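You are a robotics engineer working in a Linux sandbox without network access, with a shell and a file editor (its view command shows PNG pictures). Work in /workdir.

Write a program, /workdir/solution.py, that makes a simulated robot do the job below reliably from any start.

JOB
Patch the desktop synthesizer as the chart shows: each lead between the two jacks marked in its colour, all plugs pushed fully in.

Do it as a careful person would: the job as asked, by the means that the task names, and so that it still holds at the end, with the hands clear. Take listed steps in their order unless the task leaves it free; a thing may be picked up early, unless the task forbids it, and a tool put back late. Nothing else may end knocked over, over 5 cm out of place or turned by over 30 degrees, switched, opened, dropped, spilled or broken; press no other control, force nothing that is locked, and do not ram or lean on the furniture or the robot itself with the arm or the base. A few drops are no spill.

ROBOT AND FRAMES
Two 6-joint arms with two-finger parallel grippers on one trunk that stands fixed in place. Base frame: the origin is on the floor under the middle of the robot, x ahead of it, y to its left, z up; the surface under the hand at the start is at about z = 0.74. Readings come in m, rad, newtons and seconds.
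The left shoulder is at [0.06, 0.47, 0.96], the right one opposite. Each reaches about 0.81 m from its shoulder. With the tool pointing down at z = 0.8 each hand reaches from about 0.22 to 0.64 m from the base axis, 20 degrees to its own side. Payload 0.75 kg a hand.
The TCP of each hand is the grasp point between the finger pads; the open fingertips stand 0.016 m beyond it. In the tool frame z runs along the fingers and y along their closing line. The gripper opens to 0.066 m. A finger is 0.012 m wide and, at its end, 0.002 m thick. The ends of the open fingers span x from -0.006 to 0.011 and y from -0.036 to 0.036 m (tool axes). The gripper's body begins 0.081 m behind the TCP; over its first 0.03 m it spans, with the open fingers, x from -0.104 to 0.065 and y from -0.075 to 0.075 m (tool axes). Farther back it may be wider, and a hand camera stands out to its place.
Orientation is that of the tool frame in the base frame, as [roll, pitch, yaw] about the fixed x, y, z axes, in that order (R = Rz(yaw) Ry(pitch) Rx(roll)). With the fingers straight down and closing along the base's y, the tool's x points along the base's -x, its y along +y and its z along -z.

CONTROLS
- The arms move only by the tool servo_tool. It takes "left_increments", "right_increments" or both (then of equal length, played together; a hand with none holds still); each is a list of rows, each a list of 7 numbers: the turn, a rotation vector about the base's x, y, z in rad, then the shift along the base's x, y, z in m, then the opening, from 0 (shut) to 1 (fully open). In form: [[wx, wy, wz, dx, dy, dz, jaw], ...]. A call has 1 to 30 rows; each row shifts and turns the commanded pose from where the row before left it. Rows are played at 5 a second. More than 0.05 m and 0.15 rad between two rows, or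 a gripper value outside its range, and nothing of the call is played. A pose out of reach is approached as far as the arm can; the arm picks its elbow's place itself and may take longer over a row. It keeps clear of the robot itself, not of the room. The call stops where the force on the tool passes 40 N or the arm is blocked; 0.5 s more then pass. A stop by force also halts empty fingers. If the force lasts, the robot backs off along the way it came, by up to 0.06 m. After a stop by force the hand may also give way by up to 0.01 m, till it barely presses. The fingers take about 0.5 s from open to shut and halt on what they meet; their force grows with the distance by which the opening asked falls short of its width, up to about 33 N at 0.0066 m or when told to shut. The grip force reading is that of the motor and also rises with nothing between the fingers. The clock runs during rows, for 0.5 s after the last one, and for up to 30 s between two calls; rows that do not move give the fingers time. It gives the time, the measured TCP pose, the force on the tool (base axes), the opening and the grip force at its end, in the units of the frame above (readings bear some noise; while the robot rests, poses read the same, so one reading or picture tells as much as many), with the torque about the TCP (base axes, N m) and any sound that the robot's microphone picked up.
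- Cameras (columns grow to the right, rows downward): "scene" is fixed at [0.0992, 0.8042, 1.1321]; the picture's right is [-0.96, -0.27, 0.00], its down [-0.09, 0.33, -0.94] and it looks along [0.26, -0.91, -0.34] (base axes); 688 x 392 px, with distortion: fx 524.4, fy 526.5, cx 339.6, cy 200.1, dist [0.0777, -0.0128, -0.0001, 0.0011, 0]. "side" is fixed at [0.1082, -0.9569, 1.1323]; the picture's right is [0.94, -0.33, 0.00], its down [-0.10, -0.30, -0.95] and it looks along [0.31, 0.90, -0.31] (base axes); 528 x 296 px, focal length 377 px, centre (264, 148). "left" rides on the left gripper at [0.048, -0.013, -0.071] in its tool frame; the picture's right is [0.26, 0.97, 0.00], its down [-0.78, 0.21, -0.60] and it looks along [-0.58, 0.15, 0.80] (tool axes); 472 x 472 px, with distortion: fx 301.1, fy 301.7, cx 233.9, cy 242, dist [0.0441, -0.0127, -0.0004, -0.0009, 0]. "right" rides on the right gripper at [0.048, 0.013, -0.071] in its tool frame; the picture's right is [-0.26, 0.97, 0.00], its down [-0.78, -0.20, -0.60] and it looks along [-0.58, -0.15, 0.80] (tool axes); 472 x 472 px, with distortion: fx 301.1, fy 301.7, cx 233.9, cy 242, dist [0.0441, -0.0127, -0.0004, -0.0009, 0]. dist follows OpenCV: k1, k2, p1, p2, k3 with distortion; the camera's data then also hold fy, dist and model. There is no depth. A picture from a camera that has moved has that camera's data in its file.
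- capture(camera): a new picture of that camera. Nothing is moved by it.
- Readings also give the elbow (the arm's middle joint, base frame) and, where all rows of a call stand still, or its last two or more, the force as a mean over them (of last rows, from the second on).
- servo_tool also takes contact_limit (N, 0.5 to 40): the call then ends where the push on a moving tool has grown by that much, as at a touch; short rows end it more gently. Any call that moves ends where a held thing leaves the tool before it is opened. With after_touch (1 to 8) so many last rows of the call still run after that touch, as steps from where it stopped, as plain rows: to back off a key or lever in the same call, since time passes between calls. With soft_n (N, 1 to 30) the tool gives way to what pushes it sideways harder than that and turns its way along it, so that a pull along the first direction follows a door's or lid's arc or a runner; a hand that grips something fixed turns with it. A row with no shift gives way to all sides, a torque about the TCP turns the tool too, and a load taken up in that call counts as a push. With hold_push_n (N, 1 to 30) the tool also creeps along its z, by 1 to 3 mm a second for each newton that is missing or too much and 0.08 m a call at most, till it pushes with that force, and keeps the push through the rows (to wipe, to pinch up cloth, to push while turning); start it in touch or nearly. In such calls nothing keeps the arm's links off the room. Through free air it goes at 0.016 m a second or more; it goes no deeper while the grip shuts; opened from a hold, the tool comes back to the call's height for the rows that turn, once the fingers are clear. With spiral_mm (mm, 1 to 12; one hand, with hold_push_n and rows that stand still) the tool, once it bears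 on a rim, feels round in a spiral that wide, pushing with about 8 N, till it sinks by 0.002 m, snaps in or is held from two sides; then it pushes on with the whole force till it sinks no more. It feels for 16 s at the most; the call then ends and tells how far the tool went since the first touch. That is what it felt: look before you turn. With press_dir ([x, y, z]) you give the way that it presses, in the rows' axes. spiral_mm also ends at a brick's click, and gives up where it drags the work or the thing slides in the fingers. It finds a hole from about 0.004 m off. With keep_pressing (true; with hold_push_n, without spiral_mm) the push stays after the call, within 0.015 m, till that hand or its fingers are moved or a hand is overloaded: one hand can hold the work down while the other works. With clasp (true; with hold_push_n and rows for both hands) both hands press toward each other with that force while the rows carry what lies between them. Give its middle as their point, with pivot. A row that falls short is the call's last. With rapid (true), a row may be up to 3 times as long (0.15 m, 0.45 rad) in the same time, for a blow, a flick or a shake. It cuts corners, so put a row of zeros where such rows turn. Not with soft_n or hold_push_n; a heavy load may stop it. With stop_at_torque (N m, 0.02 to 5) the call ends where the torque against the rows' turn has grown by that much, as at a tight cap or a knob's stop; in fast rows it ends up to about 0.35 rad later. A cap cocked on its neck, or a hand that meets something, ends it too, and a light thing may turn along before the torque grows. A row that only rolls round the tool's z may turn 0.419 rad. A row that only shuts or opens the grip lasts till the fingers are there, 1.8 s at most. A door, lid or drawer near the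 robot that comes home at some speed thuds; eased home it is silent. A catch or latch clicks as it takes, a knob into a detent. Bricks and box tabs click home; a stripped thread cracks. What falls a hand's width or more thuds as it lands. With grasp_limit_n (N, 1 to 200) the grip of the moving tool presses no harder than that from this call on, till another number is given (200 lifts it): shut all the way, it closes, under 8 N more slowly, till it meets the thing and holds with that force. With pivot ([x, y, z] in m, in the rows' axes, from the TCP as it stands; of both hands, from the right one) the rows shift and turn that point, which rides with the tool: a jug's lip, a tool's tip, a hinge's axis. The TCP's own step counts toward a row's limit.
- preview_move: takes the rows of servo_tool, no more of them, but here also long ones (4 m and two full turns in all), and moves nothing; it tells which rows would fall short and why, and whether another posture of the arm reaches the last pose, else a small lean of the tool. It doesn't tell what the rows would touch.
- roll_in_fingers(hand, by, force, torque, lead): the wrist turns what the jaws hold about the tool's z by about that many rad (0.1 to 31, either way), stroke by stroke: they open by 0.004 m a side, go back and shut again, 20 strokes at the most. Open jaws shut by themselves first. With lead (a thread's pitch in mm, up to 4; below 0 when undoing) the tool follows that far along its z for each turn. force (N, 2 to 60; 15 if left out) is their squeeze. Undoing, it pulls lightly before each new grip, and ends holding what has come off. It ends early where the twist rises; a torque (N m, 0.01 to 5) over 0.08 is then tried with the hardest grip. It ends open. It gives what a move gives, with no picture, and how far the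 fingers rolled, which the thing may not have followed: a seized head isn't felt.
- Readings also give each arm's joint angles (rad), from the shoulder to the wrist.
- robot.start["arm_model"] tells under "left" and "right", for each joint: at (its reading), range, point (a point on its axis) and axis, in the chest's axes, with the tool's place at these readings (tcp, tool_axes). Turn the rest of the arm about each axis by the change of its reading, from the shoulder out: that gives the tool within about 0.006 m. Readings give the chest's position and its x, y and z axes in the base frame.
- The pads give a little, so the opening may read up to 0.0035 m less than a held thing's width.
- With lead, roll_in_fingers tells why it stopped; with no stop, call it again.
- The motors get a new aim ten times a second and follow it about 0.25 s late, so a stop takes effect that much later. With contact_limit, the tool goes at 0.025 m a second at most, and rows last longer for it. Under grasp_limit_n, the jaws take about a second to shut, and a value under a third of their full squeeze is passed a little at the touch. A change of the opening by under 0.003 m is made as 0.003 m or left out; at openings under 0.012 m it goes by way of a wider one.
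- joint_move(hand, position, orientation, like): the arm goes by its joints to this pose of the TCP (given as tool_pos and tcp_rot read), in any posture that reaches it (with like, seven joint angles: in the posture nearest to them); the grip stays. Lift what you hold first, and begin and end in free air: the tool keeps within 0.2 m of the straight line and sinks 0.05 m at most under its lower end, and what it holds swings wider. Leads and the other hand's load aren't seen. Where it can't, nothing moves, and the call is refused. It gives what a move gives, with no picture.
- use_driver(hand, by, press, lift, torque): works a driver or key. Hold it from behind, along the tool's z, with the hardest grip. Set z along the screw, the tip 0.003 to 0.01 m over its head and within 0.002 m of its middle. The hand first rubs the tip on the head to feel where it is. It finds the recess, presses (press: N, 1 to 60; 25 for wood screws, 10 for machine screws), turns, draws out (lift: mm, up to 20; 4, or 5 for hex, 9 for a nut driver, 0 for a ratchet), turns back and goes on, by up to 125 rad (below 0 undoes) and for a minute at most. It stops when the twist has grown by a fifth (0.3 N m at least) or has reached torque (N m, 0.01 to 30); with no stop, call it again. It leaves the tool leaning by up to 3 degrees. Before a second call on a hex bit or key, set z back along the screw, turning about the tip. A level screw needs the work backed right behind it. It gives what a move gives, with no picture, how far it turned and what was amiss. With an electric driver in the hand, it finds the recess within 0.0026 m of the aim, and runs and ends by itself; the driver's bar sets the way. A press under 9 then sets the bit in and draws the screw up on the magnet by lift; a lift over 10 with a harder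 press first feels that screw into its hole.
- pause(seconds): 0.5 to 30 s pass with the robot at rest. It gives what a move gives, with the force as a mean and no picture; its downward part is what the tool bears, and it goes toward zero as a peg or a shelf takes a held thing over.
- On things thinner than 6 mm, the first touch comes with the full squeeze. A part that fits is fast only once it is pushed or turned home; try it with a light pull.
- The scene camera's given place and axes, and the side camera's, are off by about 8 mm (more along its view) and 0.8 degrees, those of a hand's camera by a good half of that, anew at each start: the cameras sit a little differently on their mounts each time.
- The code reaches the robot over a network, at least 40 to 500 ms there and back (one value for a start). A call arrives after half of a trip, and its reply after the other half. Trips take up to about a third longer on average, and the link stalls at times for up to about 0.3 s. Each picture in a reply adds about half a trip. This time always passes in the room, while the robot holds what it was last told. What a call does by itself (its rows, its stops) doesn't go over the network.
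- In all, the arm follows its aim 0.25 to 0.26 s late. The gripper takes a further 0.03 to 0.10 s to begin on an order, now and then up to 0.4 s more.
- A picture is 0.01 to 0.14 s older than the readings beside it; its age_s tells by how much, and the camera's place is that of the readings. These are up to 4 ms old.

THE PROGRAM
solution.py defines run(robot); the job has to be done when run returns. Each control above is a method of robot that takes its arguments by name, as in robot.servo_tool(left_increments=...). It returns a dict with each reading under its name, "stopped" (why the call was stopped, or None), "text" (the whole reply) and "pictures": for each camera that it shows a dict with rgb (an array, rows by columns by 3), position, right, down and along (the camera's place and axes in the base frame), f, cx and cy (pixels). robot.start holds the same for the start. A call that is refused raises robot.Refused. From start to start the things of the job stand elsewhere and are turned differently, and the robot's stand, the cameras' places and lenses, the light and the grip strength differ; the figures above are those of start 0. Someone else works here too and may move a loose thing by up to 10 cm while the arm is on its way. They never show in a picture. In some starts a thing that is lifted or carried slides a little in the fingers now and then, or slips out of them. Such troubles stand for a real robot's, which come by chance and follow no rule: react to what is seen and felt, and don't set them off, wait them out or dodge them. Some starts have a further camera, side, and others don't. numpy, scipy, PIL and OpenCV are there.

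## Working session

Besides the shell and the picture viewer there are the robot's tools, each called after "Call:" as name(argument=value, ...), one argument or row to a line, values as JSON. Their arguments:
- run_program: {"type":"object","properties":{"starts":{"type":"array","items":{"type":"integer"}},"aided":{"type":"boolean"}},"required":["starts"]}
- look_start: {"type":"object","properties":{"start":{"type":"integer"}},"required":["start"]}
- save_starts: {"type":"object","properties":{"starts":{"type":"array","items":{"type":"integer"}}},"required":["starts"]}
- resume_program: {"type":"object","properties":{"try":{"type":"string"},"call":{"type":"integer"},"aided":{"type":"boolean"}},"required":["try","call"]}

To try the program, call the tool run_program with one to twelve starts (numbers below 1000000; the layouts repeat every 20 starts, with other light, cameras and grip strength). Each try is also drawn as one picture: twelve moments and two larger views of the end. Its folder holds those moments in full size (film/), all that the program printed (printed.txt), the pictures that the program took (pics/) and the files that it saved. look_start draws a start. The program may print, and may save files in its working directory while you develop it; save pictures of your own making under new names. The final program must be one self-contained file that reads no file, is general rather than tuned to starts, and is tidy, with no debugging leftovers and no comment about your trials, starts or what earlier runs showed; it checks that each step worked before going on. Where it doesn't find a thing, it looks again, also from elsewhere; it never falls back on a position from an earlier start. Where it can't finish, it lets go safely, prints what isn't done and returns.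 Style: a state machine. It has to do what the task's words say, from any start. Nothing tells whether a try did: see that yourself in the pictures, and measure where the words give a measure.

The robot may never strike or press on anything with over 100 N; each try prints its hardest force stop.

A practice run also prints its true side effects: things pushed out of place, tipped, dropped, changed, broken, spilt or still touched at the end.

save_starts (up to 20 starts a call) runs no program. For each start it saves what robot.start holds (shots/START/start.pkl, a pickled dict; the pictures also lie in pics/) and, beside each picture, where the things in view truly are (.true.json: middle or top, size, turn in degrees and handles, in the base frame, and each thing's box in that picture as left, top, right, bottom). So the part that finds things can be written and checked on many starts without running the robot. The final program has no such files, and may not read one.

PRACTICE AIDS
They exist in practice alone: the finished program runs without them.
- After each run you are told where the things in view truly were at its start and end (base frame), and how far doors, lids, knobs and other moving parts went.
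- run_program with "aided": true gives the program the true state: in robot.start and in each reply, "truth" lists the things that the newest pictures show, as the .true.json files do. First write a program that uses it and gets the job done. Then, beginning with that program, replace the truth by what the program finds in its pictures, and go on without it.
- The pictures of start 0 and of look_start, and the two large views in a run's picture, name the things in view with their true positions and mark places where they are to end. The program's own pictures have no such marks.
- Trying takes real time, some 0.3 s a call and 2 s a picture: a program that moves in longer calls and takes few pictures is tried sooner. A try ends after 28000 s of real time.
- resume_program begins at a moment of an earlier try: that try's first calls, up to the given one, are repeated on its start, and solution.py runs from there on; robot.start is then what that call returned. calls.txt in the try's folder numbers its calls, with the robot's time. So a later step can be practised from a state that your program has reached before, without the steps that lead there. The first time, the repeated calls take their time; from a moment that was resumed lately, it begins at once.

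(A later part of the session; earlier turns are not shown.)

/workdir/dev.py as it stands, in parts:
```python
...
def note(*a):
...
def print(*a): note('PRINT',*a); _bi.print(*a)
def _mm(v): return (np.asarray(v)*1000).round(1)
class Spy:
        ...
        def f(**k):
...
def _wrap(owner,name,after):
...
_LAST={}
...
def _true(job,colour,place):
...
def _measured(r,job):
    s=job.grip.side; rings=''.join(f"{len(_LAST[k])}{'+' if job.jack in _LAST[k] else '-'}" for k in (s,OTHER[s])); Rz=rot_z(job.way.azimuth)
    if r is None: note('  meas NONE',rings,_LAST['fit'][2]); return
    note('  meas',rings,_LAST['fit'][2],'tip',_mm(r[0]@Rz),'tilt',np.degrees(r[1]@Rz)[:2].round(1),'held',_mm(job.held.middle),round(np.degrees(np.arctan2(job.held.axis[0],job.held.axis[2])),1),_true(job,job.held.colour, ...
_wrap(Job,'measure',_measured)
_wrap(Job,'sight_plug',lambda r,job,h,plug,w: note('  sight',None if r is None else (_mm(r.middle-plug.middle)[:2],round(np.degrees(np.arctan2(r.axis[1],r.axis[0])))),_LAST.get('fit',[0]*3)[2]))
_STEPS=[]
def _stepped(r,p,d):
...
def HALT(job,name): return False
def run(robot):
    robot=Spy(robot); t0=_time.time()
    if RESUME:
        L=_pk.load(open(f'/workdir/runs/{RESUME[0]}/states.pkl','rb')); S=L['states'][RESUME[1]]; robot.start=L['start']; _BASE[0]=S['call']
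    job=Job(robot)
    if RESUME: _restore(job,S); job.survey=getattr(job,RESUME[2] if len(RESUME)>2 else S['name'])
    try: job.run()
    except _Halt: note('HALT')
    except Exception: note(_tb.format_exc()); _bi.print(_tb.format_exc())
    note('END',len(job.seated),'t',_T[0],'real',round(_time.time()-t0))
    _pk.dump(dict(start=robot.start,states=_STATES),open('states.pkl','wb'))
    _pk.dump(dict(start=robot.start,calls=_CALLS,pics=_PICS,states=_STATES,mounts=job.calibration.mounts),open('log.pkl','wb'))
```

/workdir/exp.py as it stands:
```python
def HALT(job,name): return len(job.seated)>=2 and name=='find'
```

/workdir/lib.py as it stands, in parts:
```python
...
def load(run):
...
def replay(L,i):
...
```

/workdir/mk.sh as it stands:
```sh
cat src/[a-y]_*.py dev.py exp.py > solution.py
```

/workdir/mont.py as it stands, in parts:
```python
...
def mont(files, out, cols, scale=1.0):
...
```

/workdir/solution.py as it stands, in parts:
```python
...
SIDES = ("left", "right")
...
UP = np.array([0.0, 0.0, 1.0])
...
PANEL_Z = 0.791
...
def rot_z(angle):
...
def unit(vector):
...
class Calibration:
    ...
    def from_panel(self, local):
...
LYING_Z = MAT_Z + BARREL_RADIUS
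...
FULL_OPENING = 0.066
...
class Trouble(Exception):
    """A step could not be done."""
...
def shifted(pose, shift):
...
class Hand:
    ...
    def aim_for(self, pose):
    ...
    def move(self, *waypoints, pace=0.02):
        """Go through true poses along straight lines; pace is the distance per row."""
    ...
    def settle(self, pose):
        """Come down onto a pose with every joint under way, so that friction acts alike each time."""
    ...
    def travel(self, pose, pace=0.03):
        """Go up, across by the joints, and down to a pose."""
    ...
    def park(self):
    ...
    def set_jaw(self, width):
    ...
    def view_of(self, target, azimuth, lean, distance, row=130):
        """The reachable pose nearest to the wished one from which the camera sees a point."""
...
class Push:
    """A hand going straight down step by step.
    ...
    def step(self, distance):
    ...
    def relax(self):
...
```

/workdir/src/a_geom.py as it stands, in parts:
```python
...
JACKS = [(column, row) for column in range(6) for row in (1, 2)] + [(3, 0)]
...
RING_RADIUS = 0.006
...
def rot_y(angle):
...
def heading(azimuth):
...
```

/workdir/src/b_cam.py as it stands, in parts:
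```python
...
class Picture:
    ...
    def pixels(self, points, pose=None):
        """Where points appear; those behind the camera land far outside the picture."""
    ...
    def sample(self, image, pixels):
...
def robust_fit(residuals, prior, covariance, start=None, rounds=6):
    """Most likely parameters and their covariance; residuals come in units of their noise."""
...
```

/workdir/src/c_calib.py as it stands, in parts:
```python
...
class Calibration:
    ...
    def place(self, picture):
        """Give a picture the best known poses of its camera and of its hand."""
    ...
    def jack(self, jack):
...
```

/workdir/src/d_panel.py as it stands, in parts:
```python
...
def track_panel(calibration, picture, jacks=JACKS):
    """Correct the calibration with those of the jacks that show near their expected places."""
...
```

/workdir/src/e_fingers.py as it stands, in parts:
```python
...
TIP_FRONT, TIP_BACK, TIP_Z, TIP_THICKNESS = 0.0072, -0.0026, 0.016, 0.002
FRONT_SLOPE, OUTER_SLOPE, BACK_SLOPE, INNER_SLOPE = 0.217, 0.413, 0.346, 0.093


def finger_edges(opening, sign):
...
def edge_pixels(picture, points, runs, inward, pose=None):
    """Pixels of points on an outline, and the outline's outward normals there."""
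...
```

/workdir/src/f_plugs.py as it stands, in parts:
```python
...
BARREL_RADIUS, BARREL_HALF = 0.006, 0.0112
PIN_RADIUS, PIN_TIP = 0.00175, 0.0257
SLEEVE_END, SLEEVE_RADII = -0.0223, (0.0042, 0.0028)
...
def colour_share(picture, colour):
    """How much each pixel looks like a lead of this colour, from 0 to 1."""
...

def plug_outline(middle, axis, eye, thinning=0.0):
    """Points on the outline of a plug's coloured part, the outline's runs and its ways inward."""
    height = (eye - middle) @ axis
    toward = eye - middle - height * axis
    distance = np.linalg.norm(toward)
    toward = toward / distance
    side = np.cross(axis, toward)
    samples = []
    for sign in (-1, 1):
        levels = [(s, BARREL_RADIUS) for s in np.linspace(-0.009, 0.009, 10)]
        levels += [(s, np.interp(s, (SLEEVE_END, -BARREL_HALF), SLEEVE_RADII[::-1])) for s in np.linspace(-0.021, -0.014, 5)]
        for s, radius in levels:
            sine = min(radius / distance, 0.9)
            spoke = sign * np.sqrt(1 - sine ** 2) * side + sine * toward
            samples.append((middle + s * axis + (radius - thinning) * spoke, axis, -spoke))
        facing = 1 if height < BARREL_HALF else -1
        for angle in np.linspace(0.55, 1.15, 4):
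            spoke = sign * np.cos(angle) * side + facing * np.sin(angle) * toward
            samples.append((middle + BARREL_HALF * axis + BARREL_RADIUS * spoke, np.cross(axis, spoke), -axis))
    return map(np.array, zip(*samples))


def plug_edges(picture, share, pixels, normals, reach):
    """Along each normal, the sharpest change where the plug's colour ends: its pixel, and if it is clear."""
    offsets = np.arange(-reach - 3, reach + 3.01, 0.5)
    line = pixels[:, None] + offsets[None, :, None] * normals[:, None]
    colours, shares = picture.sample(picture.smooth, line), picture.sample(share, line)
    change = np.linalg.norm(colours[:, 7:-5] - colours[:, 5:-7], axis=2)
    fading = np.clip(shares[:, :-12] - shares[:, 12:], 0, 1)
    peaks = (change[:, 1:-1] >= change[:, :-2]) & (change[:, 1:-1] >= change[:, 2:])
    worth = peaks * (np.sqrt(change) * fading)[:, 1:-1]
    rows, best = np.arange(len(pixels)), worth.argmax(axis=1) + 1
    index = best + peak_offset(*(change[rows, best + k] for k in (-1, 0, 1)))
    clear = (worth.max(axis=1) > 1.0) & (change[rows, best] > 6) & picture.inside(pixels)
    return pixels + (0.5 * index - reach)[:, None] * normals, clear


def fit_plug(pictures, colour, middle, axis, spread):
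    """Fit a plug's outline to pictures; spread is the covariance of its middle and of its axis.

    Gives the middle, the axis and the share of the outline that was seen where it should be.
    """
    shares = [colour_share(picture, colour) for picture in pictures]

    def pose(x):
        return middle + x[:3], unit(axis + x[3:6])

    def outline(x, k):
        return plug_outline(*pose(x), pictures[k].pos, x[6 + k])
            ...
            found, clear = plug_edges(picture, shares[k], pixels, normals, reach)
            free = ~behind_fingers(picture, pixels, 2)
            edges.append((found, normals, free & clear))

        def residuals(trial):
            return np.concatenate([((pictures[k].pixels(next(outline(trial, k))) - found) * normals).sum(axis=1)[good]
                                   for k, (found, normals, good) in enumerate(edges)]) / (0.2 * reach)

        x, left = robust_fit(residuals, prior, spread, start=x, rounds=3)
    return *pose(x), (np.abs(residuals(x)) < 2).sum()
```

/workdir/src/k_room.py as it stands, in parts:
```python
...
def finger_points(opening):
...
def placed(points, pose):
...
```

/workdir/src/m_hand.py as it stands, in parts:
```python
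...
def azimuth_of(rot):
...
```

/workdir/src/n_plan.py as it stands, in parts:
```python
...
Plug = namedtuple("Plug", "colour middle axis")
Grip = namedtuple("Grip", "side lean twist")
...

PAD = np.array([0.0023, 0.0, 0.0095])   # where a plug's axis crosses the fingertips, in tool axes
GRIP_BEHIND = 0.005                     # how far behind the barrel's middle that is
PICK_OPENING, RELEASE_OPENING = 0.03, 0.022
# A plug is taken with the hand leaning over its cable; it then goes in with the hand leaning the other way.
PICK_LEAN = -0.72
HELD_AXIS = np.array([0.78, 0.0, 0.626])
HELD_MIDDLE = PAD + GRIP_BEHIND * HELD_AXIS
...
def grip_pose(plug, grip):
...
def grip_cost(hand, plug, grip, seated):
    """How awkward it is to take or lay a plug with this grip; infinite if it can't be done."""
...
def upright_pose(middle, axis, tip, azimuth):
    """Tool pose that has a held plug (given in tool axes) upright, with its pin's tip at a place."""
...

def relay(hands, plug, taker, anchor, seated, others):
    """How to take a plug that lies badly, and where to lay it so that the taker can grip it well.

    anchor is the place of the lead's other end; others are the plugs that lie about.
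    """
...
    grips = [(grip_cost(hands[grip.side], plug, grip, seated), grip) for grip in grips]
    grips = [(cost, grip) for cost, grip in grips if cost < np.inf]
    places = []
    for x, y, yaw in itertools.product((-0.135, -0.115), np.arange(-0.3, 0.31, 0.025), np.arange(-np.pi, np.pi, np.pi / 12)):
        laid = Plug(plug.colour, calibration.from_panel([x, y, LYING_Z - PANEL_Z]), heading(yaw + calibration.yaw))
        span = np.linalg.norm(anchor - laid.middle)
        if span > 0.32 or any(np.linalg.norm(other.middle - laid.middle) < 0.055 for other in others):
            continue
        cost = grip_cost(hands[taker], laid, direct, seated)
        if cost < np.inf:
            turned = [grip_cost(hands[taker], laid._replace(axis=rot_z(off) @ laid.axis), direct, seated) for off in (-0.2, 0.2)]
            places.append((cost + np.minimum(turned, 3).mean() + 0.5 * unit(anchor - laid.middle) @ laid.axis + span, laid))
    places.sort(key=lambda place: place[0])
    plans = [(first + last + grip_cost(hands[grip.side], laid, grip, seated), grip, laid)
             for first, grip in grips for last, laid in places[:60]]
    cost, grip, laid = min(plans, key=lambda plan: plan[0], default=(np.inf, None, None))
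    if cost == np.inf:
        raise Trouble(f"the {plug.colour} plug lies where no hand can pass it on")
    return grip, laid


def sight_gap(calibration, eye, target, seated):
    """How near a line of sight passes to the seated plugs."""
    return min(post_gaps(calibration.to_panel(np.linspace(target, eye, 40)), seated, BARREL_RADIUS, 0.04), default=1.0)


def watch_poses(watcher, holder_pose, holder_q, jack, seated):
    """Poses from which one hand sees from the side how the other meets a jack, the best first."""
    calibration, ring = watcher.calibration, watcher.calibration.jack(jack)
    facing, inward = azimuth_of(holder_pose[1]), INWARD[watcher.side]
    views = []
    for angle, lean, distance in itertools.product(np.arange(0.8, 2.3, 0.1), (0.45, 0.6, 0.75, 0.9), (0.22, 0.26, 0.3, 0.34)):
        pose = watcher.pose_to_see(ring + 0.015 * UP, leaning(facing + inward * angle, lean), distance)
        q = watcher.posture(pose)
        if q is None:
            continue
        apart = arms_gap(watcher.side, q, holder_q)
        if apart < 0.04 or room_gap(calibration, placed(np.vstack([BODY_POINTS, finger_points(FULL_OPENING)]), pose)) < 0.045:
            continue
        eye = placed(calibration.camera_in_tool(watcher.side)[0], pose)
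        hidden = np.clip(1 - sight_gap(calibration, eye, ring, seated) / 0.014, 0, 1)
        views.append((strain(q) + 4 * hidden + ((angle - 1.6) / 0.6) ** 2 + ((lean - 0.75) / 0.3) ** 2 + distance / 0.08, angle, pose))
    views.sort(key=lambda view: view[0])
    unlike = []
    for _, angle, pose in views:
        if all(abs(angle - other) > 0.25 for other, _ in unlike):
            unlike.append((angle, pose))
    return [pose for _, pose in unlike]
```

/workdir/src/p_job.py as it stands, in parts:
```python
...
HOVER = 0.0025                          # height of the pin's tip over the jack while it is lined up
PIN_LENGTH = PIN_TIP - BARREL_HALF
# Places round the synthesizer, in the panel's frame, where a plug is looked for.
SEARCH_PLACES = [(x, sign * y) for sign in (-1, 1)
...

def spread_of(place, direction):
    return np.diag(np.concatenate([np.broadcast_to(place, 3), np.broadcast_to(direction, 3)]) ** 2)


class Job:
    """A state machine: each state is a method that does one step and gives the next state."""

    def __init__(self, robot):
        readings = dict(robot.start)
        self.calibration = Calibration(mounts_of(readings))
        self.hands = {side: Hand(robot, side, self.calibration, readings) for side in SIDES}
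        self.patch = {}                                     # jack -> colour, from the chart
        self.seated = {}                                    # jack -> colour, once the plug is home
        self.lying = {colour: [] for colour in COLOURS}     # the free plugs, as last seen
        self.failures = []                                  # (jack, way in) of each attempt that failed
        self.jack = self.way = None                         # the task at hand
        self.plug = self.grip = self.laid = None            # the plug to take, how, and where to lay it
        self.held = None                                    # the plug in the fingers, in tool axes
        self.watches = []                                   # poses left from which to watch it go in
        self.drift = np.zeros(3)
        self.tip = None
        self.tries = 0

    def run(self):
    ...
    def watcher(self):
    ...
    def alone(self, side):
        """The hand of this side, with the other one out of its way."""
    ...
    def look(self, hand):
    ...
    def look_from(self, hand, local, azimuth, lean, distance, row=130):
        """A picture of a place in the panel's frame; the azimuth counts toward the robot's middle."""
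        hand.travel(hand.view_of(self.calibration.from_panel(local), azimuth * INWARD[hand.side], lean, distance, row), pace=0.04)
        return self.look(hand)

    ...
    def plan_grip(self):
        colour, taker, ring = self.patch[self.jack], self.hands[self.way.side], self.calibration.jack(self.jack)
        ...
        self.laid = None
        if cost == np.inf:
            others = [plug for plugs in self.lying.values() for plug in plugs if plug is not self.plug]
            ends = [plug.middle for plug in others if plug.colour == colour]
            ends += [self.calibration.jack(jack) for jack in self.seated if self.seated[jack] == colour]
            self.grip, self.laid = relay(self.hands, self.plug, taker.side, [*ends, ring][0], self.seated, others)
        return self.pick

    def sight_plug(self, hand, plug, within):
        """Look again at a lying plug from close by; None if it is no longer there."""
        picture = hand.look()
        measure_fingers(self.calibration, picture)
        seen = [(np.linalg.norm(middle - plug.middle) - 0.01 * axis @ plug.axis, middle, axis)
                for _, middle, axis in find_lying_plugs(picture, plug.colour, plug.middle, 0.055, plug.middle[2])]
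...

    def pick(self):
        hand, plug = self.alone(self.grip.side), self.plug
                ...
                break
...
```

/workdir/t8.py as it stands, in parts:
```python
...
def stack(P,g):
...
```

View /workdir/v/a.png

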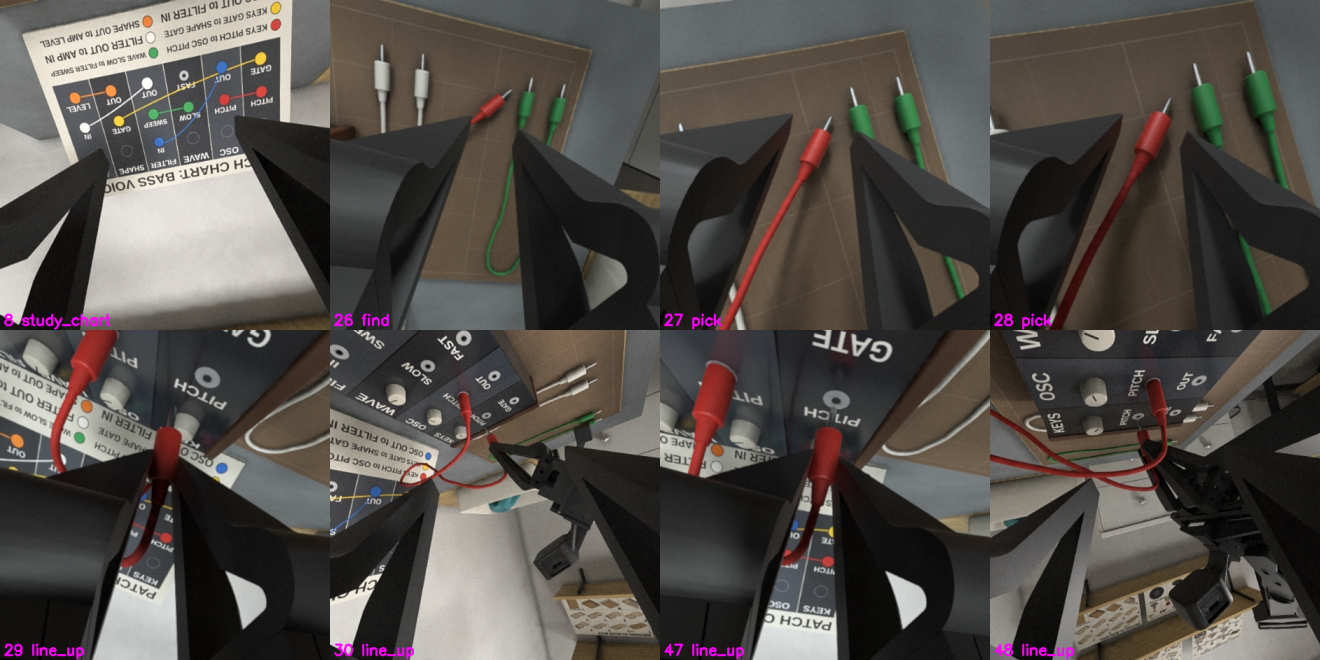

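```bash
cd /workdir && python3 - <<'EOF'
s=open('src/f_plugs.py').read()
old=s[s.index('def plug_outline'):s.index('def plug_edges')]
new='''# Where a plug's outline is sampled: along its flanks, and round the rim of the barrel's front.
FLANK_LEVELS = np.concatenate([np.linspace(-0.009, 0.009, 10), np.linspace(-0.021, -0.014, 5)])
FLANK_RADII = np.where(FLANK_LEVELS > -BARREL_HALF, BARREL_RADIUS, np.interp(FLANK_LEVELS, (SLEEVE_END, -BARREL_HALF), SLEEVE_RADII[::-1]))
RIM_ANGLES = np.linspace(0.55, 1.15, 4)


def plug_outline(middle, axis, eye, thinning=0.0):
    """Points on the outline of a plug's coloured part, the outline's runs and its ways inward."""
    height = (eye - middle) @ axis
    toward = eye - middle - height * axis
    distance = np.linalg.norm(toward)
    toward = toward / distance
    side = np.cross(axis, toward)
    flank = np.arcsin(np.minimum(FLANK_RADII / distance, 0.9))
    rim = RIM_ANGLES if height < BARREL_HALF else -RIM_ANGLES
    angles = np.concatenate([flank, np.pi - flank, rim, np.pi - rim])[:, None]
    on_rim = np.arange(len(angles))[:, None] >= 2 * len(flank)
    spokes = np.cos(angles) * side + np.sin(angles) * toward
    levels = np.concatenate([FLANK_LEVELS, FLANK_LEVELS, np.full(2 * len(rim), BARREL_HALF)])[:, None]
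    radii = np.concatenate([FLANK_RADII - thinning, FLANK_RADII - thinning, np.full(2 * len(rim), BARREL_RADIUS)])[:, None]
    return (middle + levels * axis + radii * spokes,
            np.where(on_rim, np.cos(angles) * toward - np.sin(angles) * side, axis), np.where(on_rim, -axis, -spokes))


def outline_contrast(picture, share, middle, axis):
    """How much more of the plug's colour lies just within an outline than just outside it."""
    points, _, inward = plug_outline(middle, axis, picture.pos)
    within, outside = picture.sample(share, picture.pixels(np.stack([points + 0.0013 * inward, points - 0.0013 * inward])))
    contrast, flanks = within - outside, 2 * len(FLANK_LEVELS)
    return contrast[:flanks].mean() + 0.5 * contrast[flanks:].mean()


'''
s=s.replace(old,new).replace("pictures[k].pixels(next(outline(trial, k)))","pictures[k].pixels(outline(trial, k)[0])")
s=s.replace('''    Gives the middle, the axis and the share of the outline that was seen where it should be.''','''    Gives the middle, the axis and how many points of the outline were seen where they should be.''')
s=s.replace("x, left = robust_fit(residuals, prior, spread, start=x, rounds=3)","x, _ = robust_fit(residuals, prior, spread, start=x, rounds=3)")
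s=s.rstrip()+'''


def fit_held_plug(pictures, colour, middle, axis, search):
    """Like fit_plug, in the tool axes of the first picture's hand, for a plug between its fingers.

    With search, it may have slid or swung a long way from where it was.
    """
    pos, rot = pictures[0].tool_pos, pictures[0].tool_rot
    guesses = [(middle, axis)]
    if search:
        shares = [colour_share(picture, colour) for picture in pictures]
        trials = [(PAD + rot_y(angle) @ [aside, 0.0, ahead], rot_y(angle)[:, 2]) for angle, ahead, aside in
                  itertools.product(np.arange(0.3, 1.3, 0.1), np.arange(-0.004, 0.013, 0.002), (-0.003, -0.001, 0.001, 0.003))]
        contrasts = [sum(outline_contrast(picture, share, pos + rot @ trial[0], rot @ trial[1]) for picture, share in zip(pictures, shares))
                     for trial in trials]
        guesses += [trials[k] for k in np.argsort(contrasts)[:-4:-1]]
    axes = block_diag(rot, rot)
    spread = axes @ spread_of((0.0025, 0.001, 0.0025), (0.15, 0.03, 0.15)) @ axes.T
    fits = [fit_plug(pictures, colour, pos + rot @ middle, rot @ axis, spread) for middle, axis in guesses]
    middle, axis, count = max(fits, key=lambda fit: fit[2])
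    return rot.T @ (middle - pos), rot.T @ axis, count
'''
s=s.replace('''def fit_plug(pictures''','''def spread_of(place, direction):
    return np.diag(np.concatenate([np.broadcast_to(place, 3), np.broadcast_to(direction, 3)]) ** 2)


def fit_plug(pictures''')
open('src/f_plugs.py','w').write(s)
s=open('src/e_fingers.py').read()
s=s.replace('''0.346, 0.093
''','''0.346, 0.093
PAD = np.array([0.0023, 0.0, 0.0095])   # where a held plug's axis crosses the fingertips
''')
open('src/e_fingers.py','w').write(s)
s=open('src/n_plan.py').read()
s=s.replace('''PAD = np.array([0.0023, 0.0, 0.0095])   # where a plug's axis crosses the fingertips, in tool axes
GRIP_BEHIND = 0.005                     # how far behind the barrel's middle that is
''','''GRIP_BEHIND = 0.005     # how far behind the barrel's middle a plug is gripped
''')
open('src/n_plan.py','w').write(s)
s=open('src/p_job.py').read()
s=s.replace(s[s.index('def spread_of'):s.index('class Job')],'')
open('src/p_job.py','w').write(s)
EOF
cat > draw.py <<'EOF'
def crop(P,centre,half_mm=32,size=260,outl=None,ring=None,gamma=.7):
    c=P.pixels(centre); h=half_mm/1000/np.linalg.norm(centre-P.pos)*301*1.05; sc=size/(2*h)
    M=np.array([[sc,0,size/2-c[0]*sc],[0,sc,size/2-c[1]*sc]]); im=cv2.warpAffine(((P.rgb[...,::-1]/255)**gamma*255).astype(np.uint8),M,(size,size),flags=cv2.INTER_CUBIC)
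    def dots(p,col):
        for u in np.reshape(p,(-1,2))@M[:,:2].T+M[:,2]: cv2.circle(im,(int(round(u[0])),int(round(u[1]))),1,col,-1)
    if outl is not None: dots(P.pixels(plug_outline(*outl,P.pos)[0]),(255,255,0)); dots(P.pixels(outl[0]+PIN_TIP*outl[1]),(255,0,255))
    if ring is not None: dots(P.pixels(ring+RING_RADIUS*np.array([heading(a) for a in np.arange(0,6.28,.6)])),(0,255,255))
    return im
def thaw(x):
    k=x[0]
    if k=='NT': return globals()[x[1]](*[thaw(v) for v in x[2]])
    if k=='CT': return Counter(x[1])
    if k=='D': return {thaw(a):thaw(b) for a,b in x[1]}
    if k in 'LTS': return dict(L=list,T=tuple,S=set)[k](thaw(v) for v in x[1])
    return x[1]
def state_of(L,i): return thaw(L['states'][L['pics'][i]['state']]['job'])
def pair_of(L,i):
    J=state_of(L,i); cal,B=replay(L,i+1); A=cal.place(replay(L,i)[1]); B.rings=track_panel(cal,B,[j for j in JACKS if j not in J['seated']]); cal.place(A); return J,cal,A,B
EOF
echo "exec(open('/workdir/draw.py').read())" >> lib.py
cat > t31.py <<'EOF'
from lib import *
import time
L=load('016'); ims=[]
for i in (12,18,29,31,33,39,43,47):
    J,cal,A,B=pair_of(L,i); t=time.time()
    m,a,n=fit_held_plug([A,B],'red',HELD_MIDDLE,HELD_AXIS,True)
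    print(i,n,(m*1000).round(1),np.degrees(np.arctan2(a[0],a[2])).round(1),a[1].round(3),round(time.time()-t,2))
    o=(A.tool_pos+A.tool_rot@m,A.tool_rot@a)
    if i in(18,29,31,47): ims+=[crop(P,o[0],outl=o,ring=cal.jack(J['jack'])) for P in (A,B)]
mont(ims[::2]+ims[1::2],'v/a.png',4)
EOF
python3 t31.py
```

```text
12 48 [ 8.5 -0.4 11.8] 53.8 -0.013 0.31
18 48 [ 8.4 -0.4 11.8] 53.0 -0.01 0.3
29 37 [ 7.1 -0.4 10.6] 41.2 -0.011 0.3
31 35 [ 6.9 -0.4 10.9] 42.7 -0.016 0.29
33 42 [ 7.  -0.3 11. ] 43.5 -0.013 0.31
39 42 [ 7.2 -0.4 10.1] 44.7 -0.015 0.3
43 45 [ 7.4 -0.5  9.4] 42.1 -0.006 0.3
47 44 [ 7.2 -0.4  9.7] 44.7 -0.013 0.3
```

View /workdir/v/a.png

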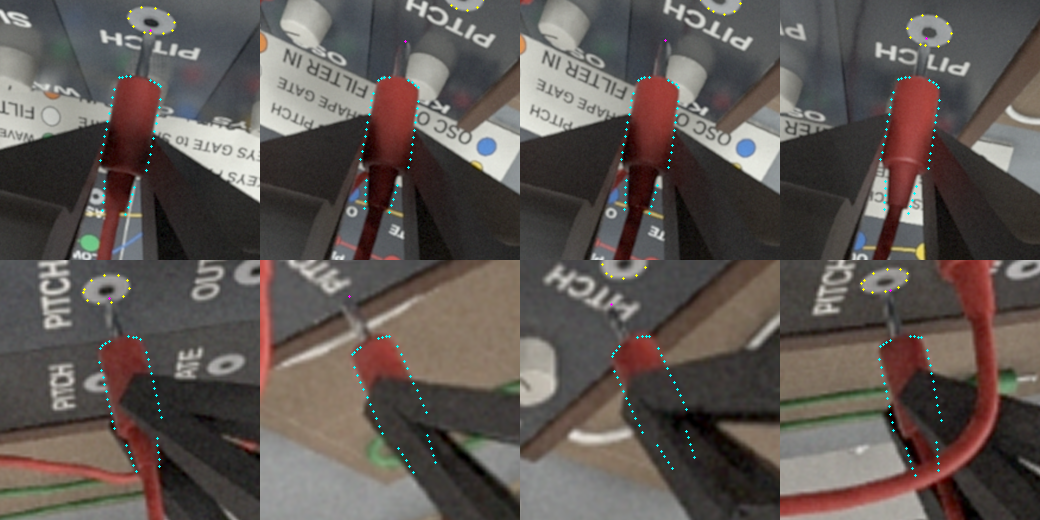

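```bash
cd /workdir && cat > t32.py <<'EOF'
from lib import *
L=load('016')
print([t for t in L['pics'][30]['truth'] if t['name']=='red patch plug'])
print([t for t in L['pics'][28]['truth'] if t['name']=='red patch plug'])
for i in (12,14,16,18,29,31,33,35,37,39,41,43,45,47):
    J,cal,A,B=pair_of(L,i)
    m,a,n=fit_held_plug([A,B],'red',HELD_MIDDLE,HELD_AXIS,True); aw=A.tool_rot@a
    T=max([t for t in L['pics'][i+1]['truth'] if t['name']=='red patch plug' and t['centre'][2]>.81],key=lambda t:t['centre'][1]*0+t['centre'][2])
    print(i,n,'lean',np.degrees(np.arccos(-A.tool_rot[2,2])).round(1),'held',np.degrees(np.arctan2(a[0],a[2])).round(1),'fit tilt',np.degrees(np.arccos(-aw[2])).round(1),'true',T.get('tilt'),T['centre'],(A.tool_pos+A.tool_rot@m).round(4),'watch',round(azimuth_of(B.tool_rot)-azimuth_of(A.tool_rot),2))
EOF
python3 t32.py
```

```text
[{'name': 'red patch plug', 'centre': [0.452, 0.089, 0.834], 'size': [0.012, 0.012, 0.048], 'yaw': 135.0, 'tilt': 16, 'foot_top_z': [0.809, 0.859]}, {'name': 'red patch plug', 'centre': [0.455, 0.04, 0.801], 'size': [0.012, 0.012, 0.048], 'yaw': -112.0, 'tilt': 0, 'foot_top_z': [0.777, 0.825]}]
[{'name': 'red patch plug', 'centre': [0.347, 0.263, 0.757], 'size': [0.012, 0.012, 0.048], 'yaw': 56.0, 'tilt': 80, 'foot_top_z': [0.744, 0.769]}, {'name': 'red patch plug', 'centre': [0.454, 0.04, 0.801], 'size': [0.012, 0.012, 0.048], 'yaw': -112.0, 'tilt': 1, 'foot_top_z': [0.777, 0.825]}]
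12 48 lean 49.4 held 53.8 fit tilt 4.4 true 3 [0.45, 0.036, 0.836] [0.4445 0.0328 0.8386] watch 2.04
14 48 lean 54.1 held 52.8 fit tilt 1.4 true 2 [0.456, 0.04, 0.824] [0.4498 0.0371 0.8274] watch 2.03
16 50 lean 52.7 held 54.1 fit tilt 1.4 true 1 [0.453, 0.04, 0.818] [0.4477 0.0364 0.8213] watch 2.02
18 48 lean 54.0 held 53.0 fit tilt 1.1 true 2 [0.453, 0.041, 0.818] [0.4475 0.0374 0.8214] watch 2.03
29 37 lean 50.7 held 41.2 fit tilt 15.5 true 16 [0.452, 0.089, 0.834] [0.4474 0.0859 0.8379] watch 1.33
31 35 lean 50.5 held 42.7 fit tilt 15.0 true 16 [0.451, 0.089, 0.833] [0.4468 0.0859 0.8372] watch 1.0
33 42 lean 50.5 held 43.5 fit tilt 14.3 true 16 [0.451, 0.089, 0.832] [0.4468 0.0867 0.8364] watch 2.13
35 42 lean 50.0 held 41.3 fit tilt 14.6 true 16 [0.455, 0.091, 0.824] [0.4507 0.0888 0.8289] watch 2.12
37 44 lean 46.8 held 42.7 fit tilt 10.2 true 12 [0.454, 0.093, 0.818] [0.4499 0.0908 0.8227] watch 2.12
39 42 lean 41.7 held 44.7 fit tilt 4.0 true 3 [0.452, 0.092, 0.818] [0.4488 0.0895 0.8229] watch 2.13
41 42 lean 38.6 held 41.7 fit tilt 3.1 true 0 [0.454, 0.093, 0.817] [0.4501 0.0902 0.8225] watch 2.12
43 45 lean 40.0 held 42.1 fit tilt 2.1 true 1 [0.455, 0.092, 0.818] [0.4511 0.0891 0.8232] watch 2.12
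45 43 lean 41.7 held 42.4 fit tilt 0.8 true 3 [0.454, 0.092, 0.816] [0.45   0.0895 0.8216] watch 2.13
47 44 lean 41.9 held 44.7 fit tilt 2.9 true 3 [0.455, 0.092, 0.818] [0.4516 0.0891 0.8232] watch 2.12
```

```bash
cd /workdir && cat > t33.py <<'EOF'
from lib import *
L=load('016'); ims=[]
for i in (16,39,47):
    J,cal,A,B=pair_of(L,i)
    m,a,n=fit_held_plug([A,B],'red',HELD_MIDDLE,HELD_AXIS,True); o=(A.tool_pos+A.tool_rot@m,A.tool_rot@a)
    for P in (A,B):
        size=400; im=crop(P,o[0]+.003*o[1],30,size,outl=o,ring=cal.jack(J['jack']))
        c=P.pixels(o[0]+.003*o[1]); h=30/1000/np.linalg.norm(o[0]+.003*o[1]-P.pos)*301*1.05; sc=size/(2*h)
        px,nr=edge_pixels(P,*plug_outline(*o,P.pos)); f,ok=plug_edges(P,colour_share(P,'red'),px,nr,3)
        for u in (f[ok]-c)*sc+size/2: cv2.circle(im,(int(u[0]),int(u[1])),2,(0,255,0),-1)
        if P is B:
            for u in (P.pixels(placed(finger_points(A.opening),(A.tool_pos,A.tool_rot)))-c)*sc+size/2: cv2.circle(im,(int(u[0]),int(u[1])),1,(255,255,255),-1)
        ims.append(im)
mont(ims[::2]+ims[1::2],'v/a.png',3)
EOF
python3 t33.py
```

```text
(no output)
```

View /workdir/v/a.png

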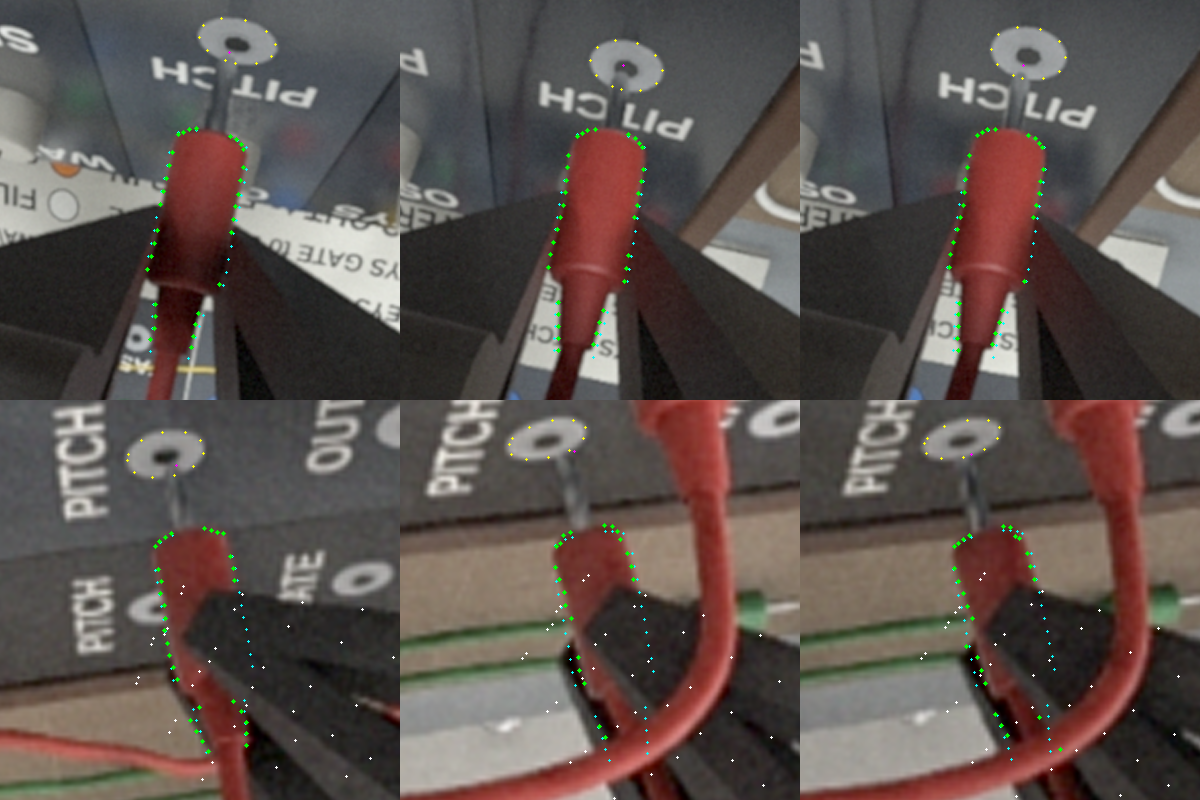

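```bash
cd /workdir && python3 - <<'EOF'
s=open('src/f_plugs.py').read()
old=s[s.index("    colours, shares = picture.sample"):s.index("    peaks = (change")]
new='''    colours = picture.sample(picture.smooth, line)
    amount = picture.sample(share, line) * colours.max(axis=2)
    change = np.linalg.norm(colours[:, 7:-5] - colours[:, 5:-7], axis=2)
    fading = np.clip(amount[:, 2:-10] - amount[:, 10:-2], 0, None) / (amount.max(axis=1, keepdims=True) + 10)
'''
s=s.replace(old,new).replace("clear = (worth.max(axis=1) > 1.0)","clear = (worth.max(axis=1) > 0.7)")
open('src/f_plugs.py','w').write(s)
EOF
cat > t32.py <<'EOF'
from lib import *
L=load('016')
for i in (12,14,16,18,29,31,33,35,37,39,41,43,45,47):
    J,cal,A,B=pair_of(L,i)
    m,a,n=fit_held_plug([A,B],'red',HELD_MIDDLE,HELD_AXIS,True); aw=A.tool_rot@a
    T=max([t for t in L['pics'][i+1]['truth'] if t['name']=='red patch plug' and t['centre'][2]>.81],key=lambda t:t['centre'][1]*0+t['centre'][2])
    print(i,n,'lean',np.degrees(np.arccos(-A.tool_rot[2,2])).round(1),'held',(m*1000).round(1),np.degrees(np.arctan2(a[0],a[2])).round(1),'fit tilt',np.degrees(np.arccos(-aw[2])).round(1),'true',T.get('tilt'))
EOF
python3 t32.py; python3 t33.py
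```

```text
12 53 lean 49.4 held [ 8.5 -0.4 11.7] 53.7 fit tilt 4.4 true 3
14 50 lean 54.1 held [ 8.5 -0.4 11.8] 52.7 fit tilt 1.5 true 2
16 51 lean 52.7 held [ 8.5 -0.4 11.6] 53.0 fit tilt 0.3 true 1
18 51 lean 54.0 held [ 8.5 -0.4 11.7] 52.5 fit tilt 1.5 true 2
29 34 lean 50.7 held [ 6.9 -0.4 10.8] 41.7 fit tilt 15.1 true 16
31 34 lean 50.5 held [ 7.3 -0.5 10.3] 38.6 fit tilt 16.6 true 16
33 36 lean 50.5 held [ 7.2 -0.4 10.9] 40.2 fit tilt 15.4 true 16
35 41 lean 50.0 held [ 7.1 -0.3 11. ] 41.7 fit tilt 14.1 true 16
37 44 lean 46.8 held [ 7.2 -0.3 10.7] 41.1 fit tilt 10.3 true 12
39 44 lean 41.7 held [ 7.4 -0.5  9.7] 40.0 fit tilt 2.6 true 3
41 42 lean 38.6 held [ 7.3 -0.4  9.6] 41.8 fit tilt 3.2 true 0
43 47 lean 40.0 held [ 7.4 -0.5  9.4] 42.2 fit tilt 2.2 true 1
45 48 lean 41.7 held [ 7.5 -0.5  9.4] 40.8 fit tilt 1.0 true 3
47 47 lean 41.9 held [ 7.4 -0.4  9.6] 42.3 fit tilt 0.5 true 3
```

View /workdir/v/a.png

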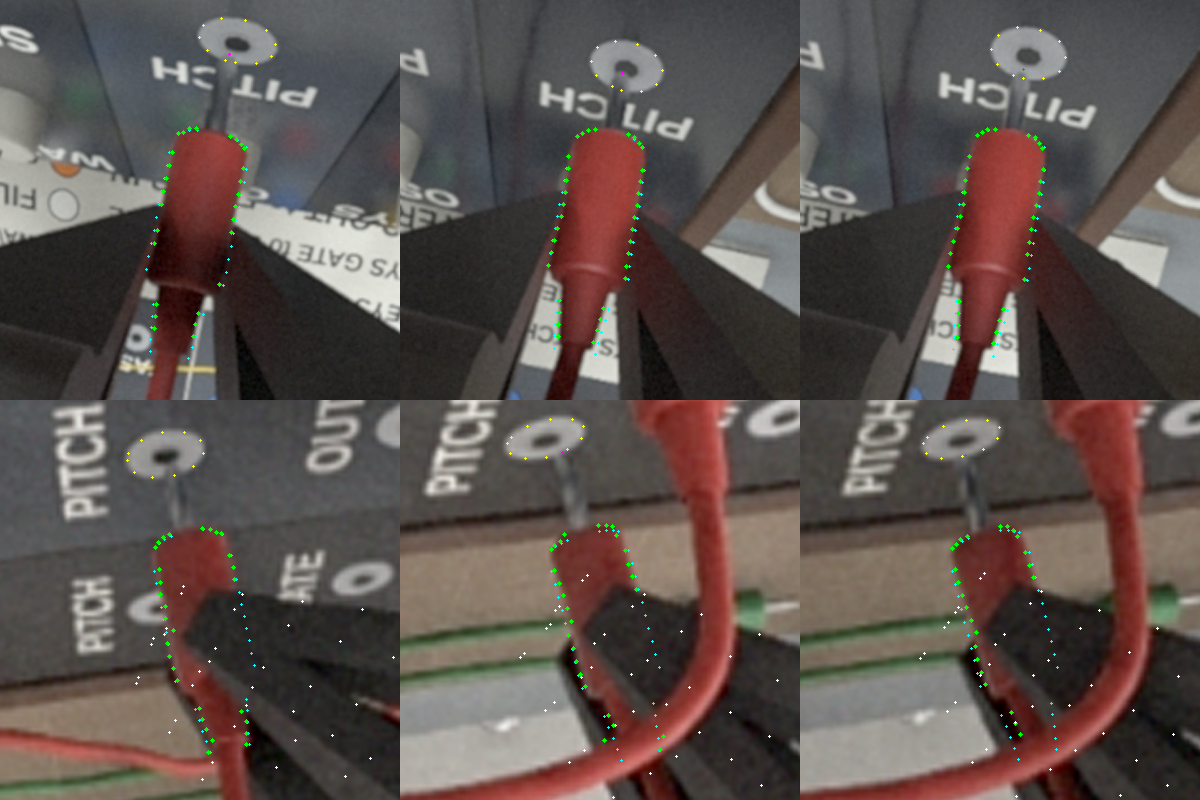

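```bash
cd /workdir && python3 - <<'EOF'
s=open('src/n_plan.py').read()
old=s[s.index('def relay'):s.index('def sight_gap')]
new='''def any_grips(hands, plug, seated):
    """The grips with which a plug can be taken just to be laid elsewhere, each with its cost."""
    grips = [Grip(*choice) for choice in itertools.product(SIDES, (PICK_LEAN, -0.35, 0.0, 0.35, 0.6), (0.0, np.pi))]
    costs = [grip_cost(hands[grip.side], plug, grip, seated) for grip in grips]
    return [(cost, grip) for cost, grip in zip(costs, grips) if cost < np.inf]


def laying_place(hands, colour, grips, taker, anchor, seated, others):
    """One of the grips, and where to lay a plug with it so that the taker can grip it well.

    anchor is the place of the lead's other end; others are the plugs that lie about.
    """
    calibration, direct = hands[taker].calibration, Grip(taker, PICK_LEAN, 0.0)
    places = []
    for x, y, yaw in itertools.product((-0.135, -0.115), np.arange(-0.3, 0.31, 0.025), np.arange(-np.pi, np.pi, np.pi / 12)):
        laid = Plug(colour, calibration.from_panel([x, y, LYING_Z - PANEL_Z]), heading(yaw + calibration.yaw))
        span = np.linalg.norm(anchor - laid.middle)
        if span > 0.32 or any(np.linalg.norm(other.middle - laid.middle) < 0.055 for other in others):
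            continue
        cost = grip_cost(hands[taker], laid, direct, seated)
        if cost < np.inf:
            turned = [grip_cost(hands[taker], laid._replace(axis=rot_z(off) @ laid.axis), direct, seated) for off in (-0.2, 0.2)]
            places.append((cost + np.minimum(turned, 3).mean() + 0.5 * unit(anchor - laid.middle) @ laid.axis + span, laid))
    best = (np.inf, None, None)
    for last, laid in sorted(places, key=lambda place: place[0]):
        for first, grip in grips:
            if first + last < best[0]:
                cost = first + last + grip_cost(hands[grip.side], laid, grip, seated)
                best = (cost, grip, laid) if cost < best[0] else best
    if best[0] == np.inf:
        raise Trouble(f"there is no way to lay the {colour} plug ready for the {taker} hand")
    return best[1:]


'''
s=s.replace(old,new).replace("np.arange(0.8, 2.3, 0.1)","np.arange(1.2, 2.55, 0.1)").replace("((angle - 1.6) / 0.6) ** 2","((angle - 1.95) / 0.35) ** 2").replace("(0.22, 0.26, 0.3, 0.34)","(0.18, 0.21, 0.24, 0.28, 0.33)").replace("> 0.25 for other","> 0.15 for other")
open('src/n_plan.py','w').write(s)

s=open('src/p_job.py').read()
s=s.replace('''        self.drift = np.zeros(3)
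        self.tip = None
        self.tries = 0
''','''        self.sightings = 0                                  # how many looks its axis rests on
        self.aim = self.tip = None                          # where its tip should be, and is, from the jack
        self.tries = 0
''')
s=s.replace('''        hand.travel(hand.view_of(self.calibration.from_panel(local)''','''        hand.jaw = FULL_OPENING
        hand.travel(hand.view_of(self.calibration.from_panel(local)''')
old=s[s.index("        if cost == np.inf:\n            others"):s.index("    def sight_plug")]
new='''        if cost == np.inf:
            self.grip, self.laid = self.place_to_lay(any_grips(self.hands, self.plug, self.seated))
        return self.pick

    def place_to_lay(self, grips):
        colour = self.plug.colour
        others = [plug for plugs in self.lying.values() for plug in plugs if plug is not self.plug]
        ends = [self.calibration.jack(jack) for jack in self.seated if self.seated[jack] == colour]
        ends += [plug.middle for plug in [*others, self.plug] if plug.colour == colour]
        return laying_place(self.hands, colour, grips, self.way.side, ends[0], self.seated, others)

'''
s=s.replace(old,new)
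old=s[s.index("    def pick(self)"):s.index("def run(robot)")]
new='''    def touch_down(self, pose, height):
        """Lower the hand from a height over a pose until it rests on what is below."""
        self.hand.settle(shifted(pose, height * UP))
        push = Push(self.hand, PAD)
        while push.force < 1.5 and push.depth < height + 0.016:
            push.step(0.0035)

    def pick(self):
        hand, plug = self.alone(self.grip.side), self.plug
        hand.jaw = PICK_OPENING
        hand.travel(shifted(grip_pose(plug, self.grip), 0.03 * UP))
        for within in (0.025, 0.012, 0.008):
            plug = self.sight_plug(hand, plug, within)
            if plug is None or grip_cost(hand, plug, self.grip, self.seated) == np.inf:
                return self.find
            pose = grip_pose(plug, self.grip)
            if np.linalg.norm((hand.pose()[0] - pose[0])[:2]) < 0.005:
                break
            hand.settle(shifted(pose, 0.02 * UP))
        self.touch_down(pose, 0.003)
        hand.set_jaw(0.0)
        if not self.holding():
            raise Trouble(f"the {plug.colour} plug was missed")
        self.held = Plug(plug.colour, HELD_MIDDLE, HELD_AXIS)
        self.lying[plug.colour] = [other for other in self.lying[plug.colour] if other is not self.plug]
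        hand.move(shifted(hand.pose(), 0.025 * UP), pace=0.01)
        return self.carry if self.laid is None else self.lay

    def holding(self):
        return self.hand.jaw == 0 and 0.0065 < self.hand.opening < 0.0135

    def lay(self):
        hand, pose = self.alone(self.grip.side), grip_pose(self.laid, self.grip)
        hand.travel(shifted(pose, 0.025 * UP), pace=0.025)
        self.touch_down(pose, 0.007)
        hand.set_jaw(PICK_OPENING)
        self.held = None
        self.lying[self.laid.colour].insert(0, self.laid)
        hand.move(shifted(hand.pose(), 0.025 * UP), pace=0.01)
        return self.choose

    # ---- putting it in ----

    def over_jack(self, offset):
        return upright_pose(self.held.middle, self.held.axis, self.calibration.jack(self.jack) + offset, self.way.azimuth)

    def carry(self):
        self.hand.travel(self.over_jack(0.018 * UP), pace=0.025)
        if not self.holding():
            raise Trouble(f"the {self.held.colour} plug slipped out")
        low = self.over_jack(np.zeros(3))
        self.watches = watch_poses(self.watcher, low, self.hand.aim_for(low), self.jack, self.seated)
        self.aim, self.tries = -CREEP * heading(self.way.azimuth), 0
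        return self.watch

    def watch(self):
        if not self.watches:
            raise Trouble(f"the {self.held.colour} plug could not be seen over its jack")
        self.watcher.jaw = FULL_OPENING
        self.watcher.travel(self.watches.pop(0), pace=0.035)
        self.sightings = 0
        return self.line_up

    def measure(self):
        """See the held plug with both cameras: its tip from the jack, and its axis; None if unclear."""
        pictures = [self.look(self.hand), self.look(self.watcher)]
        pos, rot = self.calibration.place(pictures[0]).tool_pos, pictures[0].tool_rot
        colour, before, along = self.held
        middle, axis, count = fit_held_plug(pictures, colour, before, along, search=self.sightings == 0)
        if count < 36 and self.sightings > 0:
            middle, axis, count = fit_held_plug(pictures, colour, before, along, search=True)
        if count < 30:
            return None
        steady = np.linalg.norm(middle - before) < 0.002 and np.linalg.norm(axis - along) < 0.07
        self.sightings = self.sightings * steady + 1
        front = middle + 0.5 * BARREL_HALF * axis
        axis = unit(along + (axis - along) / min(self.sightings, 3))
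        self.held = Plug(colour, front - 0.5 * BARREL_HALF * axis, axis)
        return pos + rot @ (self.held.middle + PIN_TIP * axis) - self.calibration.jack(self.jack), rot @ axis

    def line_up(self):
        for tolerance in np.linspace(0.0006, 0.0012, 8):
            seen = self.measure()
            if seen is None:
                return self.watch
            self.tip, axis = seen
            off = np.linalg.norm((self.tip - self.aim)[:2])
            if off < tolerance and 0.0005 < self.tip[2] < HOVER + 0.002 and np.linalg.norm(axis[:2]) < 0.035:
                return self.enter
            self.hand.settle(self.over_jack(self.aim + (HOVER if self.tip[2] < 0.012 else 0.004) * UP))
        raise Trouble(f"the {self.held.colour} plug could not be lined up with its jack")

    def enter(self):
        hand, height = self.hand, self.tip[2]
        push = Push(hand, self.held.middle)
        while push.force < 4 and push.depth < height + 0.004:
            push.step(0.002)
        inside = push.depth > height + 0.003
        seen = None if inside else self.measure()
        if inside or (seen is not None and seen[0][2] < -0.0009 and np.linalg.norm(seen[0][:2]) < 0.0015):
            while not push.snapped and push.force < (30 if push.depth > height + 0.004 else 9) and push.depth < height + 0.02:
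                push.step(0.004)
        push.relax()
        if push.snapped:
            return self.release
        self.tries += 1
        if self.tries == len(NUDGES):
            raise Trouble(f"the {self.held.colour} plug did not go in")
        if seen is not None and np.linalg.norm(seen[0][:2]) > 0.001:
            self.aim = (self.aim + (self.tip - seen[0]) * [1, 1, 0]) / 2
        else:
            self.aim = rot_z(self.way.azimuth) @ (np.array(NUDGES[self.tries]) - [CREEP, 0, 0])
        hand.move(shifted(hand.pose(), (push.depth + 0.002) * UP), pace=0.004)
        return self.watch if self.tries == 3 and self.watches else self.line_up

    def release(self):
        hand = self.hand
        hand.set_jaw(RELEASE_OPENING)
        self.seated[self.jack], self.held = self.held.colour, None
        pose = hand.pose()
        hand.move(shifted(pose, -0.025 * pose[1][:, 2]), pace=0.008)
        self.standing([self.look(hand), self.look(self.watcher)], self.jack)
        self.watcher.park()
        return self.choose

    def standing(self, pictures, jack):
        """How far a jack's plug stands out beyond home; None if it isn't seen."""
        home = self.calibration.jack(jack) + HOME_HEIGHT * UP
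        pictures = [self.calibration.place(picture) for picture in pictures]
        middle, _, count = fit_plug(pictures, self.patch[jack], home, -UP, spread_of((0.0015, 0.0015, 0.004), 0.03))
        return (middle - home)[2] if count >= 24 else None

    # ---- ending ----

    def recover(self):
        self.failures.append((self.jack, self.way))
        if self.grip is None or len(self.failures) > 8:
            return None
        self.hand.move(shifted(self.hand.pose(), 0.03 * UP), pace=0.006)
        if self.holding():
            self.grip, self.laid = self.place_to_lay([(0.0, self.grip)])
            return self.lay
        self.held = None
        return self.choose

    def finish(self):
        for hand in self.hands.values():
            hand.park()
        return None


'''
s=s.replace(old,new)
s=s.replace('''PIN_LENGTH = PIN_TIP - BARREL_HALF
''','''CREEP = 0.0006                          # how far the hand creeps forward as it starts down
HOME_HEIGHT = 0.012                     # of the barrel's middle over the panel
# Where to aim, ahead of the hand and to its left, when the pin keeps missing the hole.
NUDGES = [(0, 0, 0), (0.001, 0, 0), (-0.001, 0, 0), (0, 0, 0), (0.001, 0.0007, 0), (-0.001, -0.0007, 0)]
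''')
open('src/p_job.py','w').write(s)
s=open('dev.py').read()
s=s.replace("_STEPS=[]","_wrap(Job,'standing',lambda r,job,p,j: note('  standing',j,None if r is None else _mm(r),_LAST['fit'][2],_true(job,job.patch[j],_LAST['fit'][0])))\n_wrap(None,'fit_held_plug',lambda r,*a,**k: _LAST.__setitem__('n',r[2]))\n_STEPS=[]").replace("rings,_LAST['fit'][2]","rings,_LAST['n']")
s=s.replace("if r[0][2]<-.006 else '')","[-2:])")
open('dev.py','w').write(s)
EOF
echo "" > exp.py; sh mk.sh; python3 -c "import ast;ast.parse(open('solution.py').read())"; python3 -m pyflakes solution.py 2>&1 | head; cat > out.sh <<'EOF'
sed 's/np.float64//g; s/array//g; s/\[ */[/g; s/  */ /g' runs/$1/out.txt | grep -E "${2:-.}" | cut -c1-${3:-330}
EOF
```

```text
python3.13: No module named pyflakes
```

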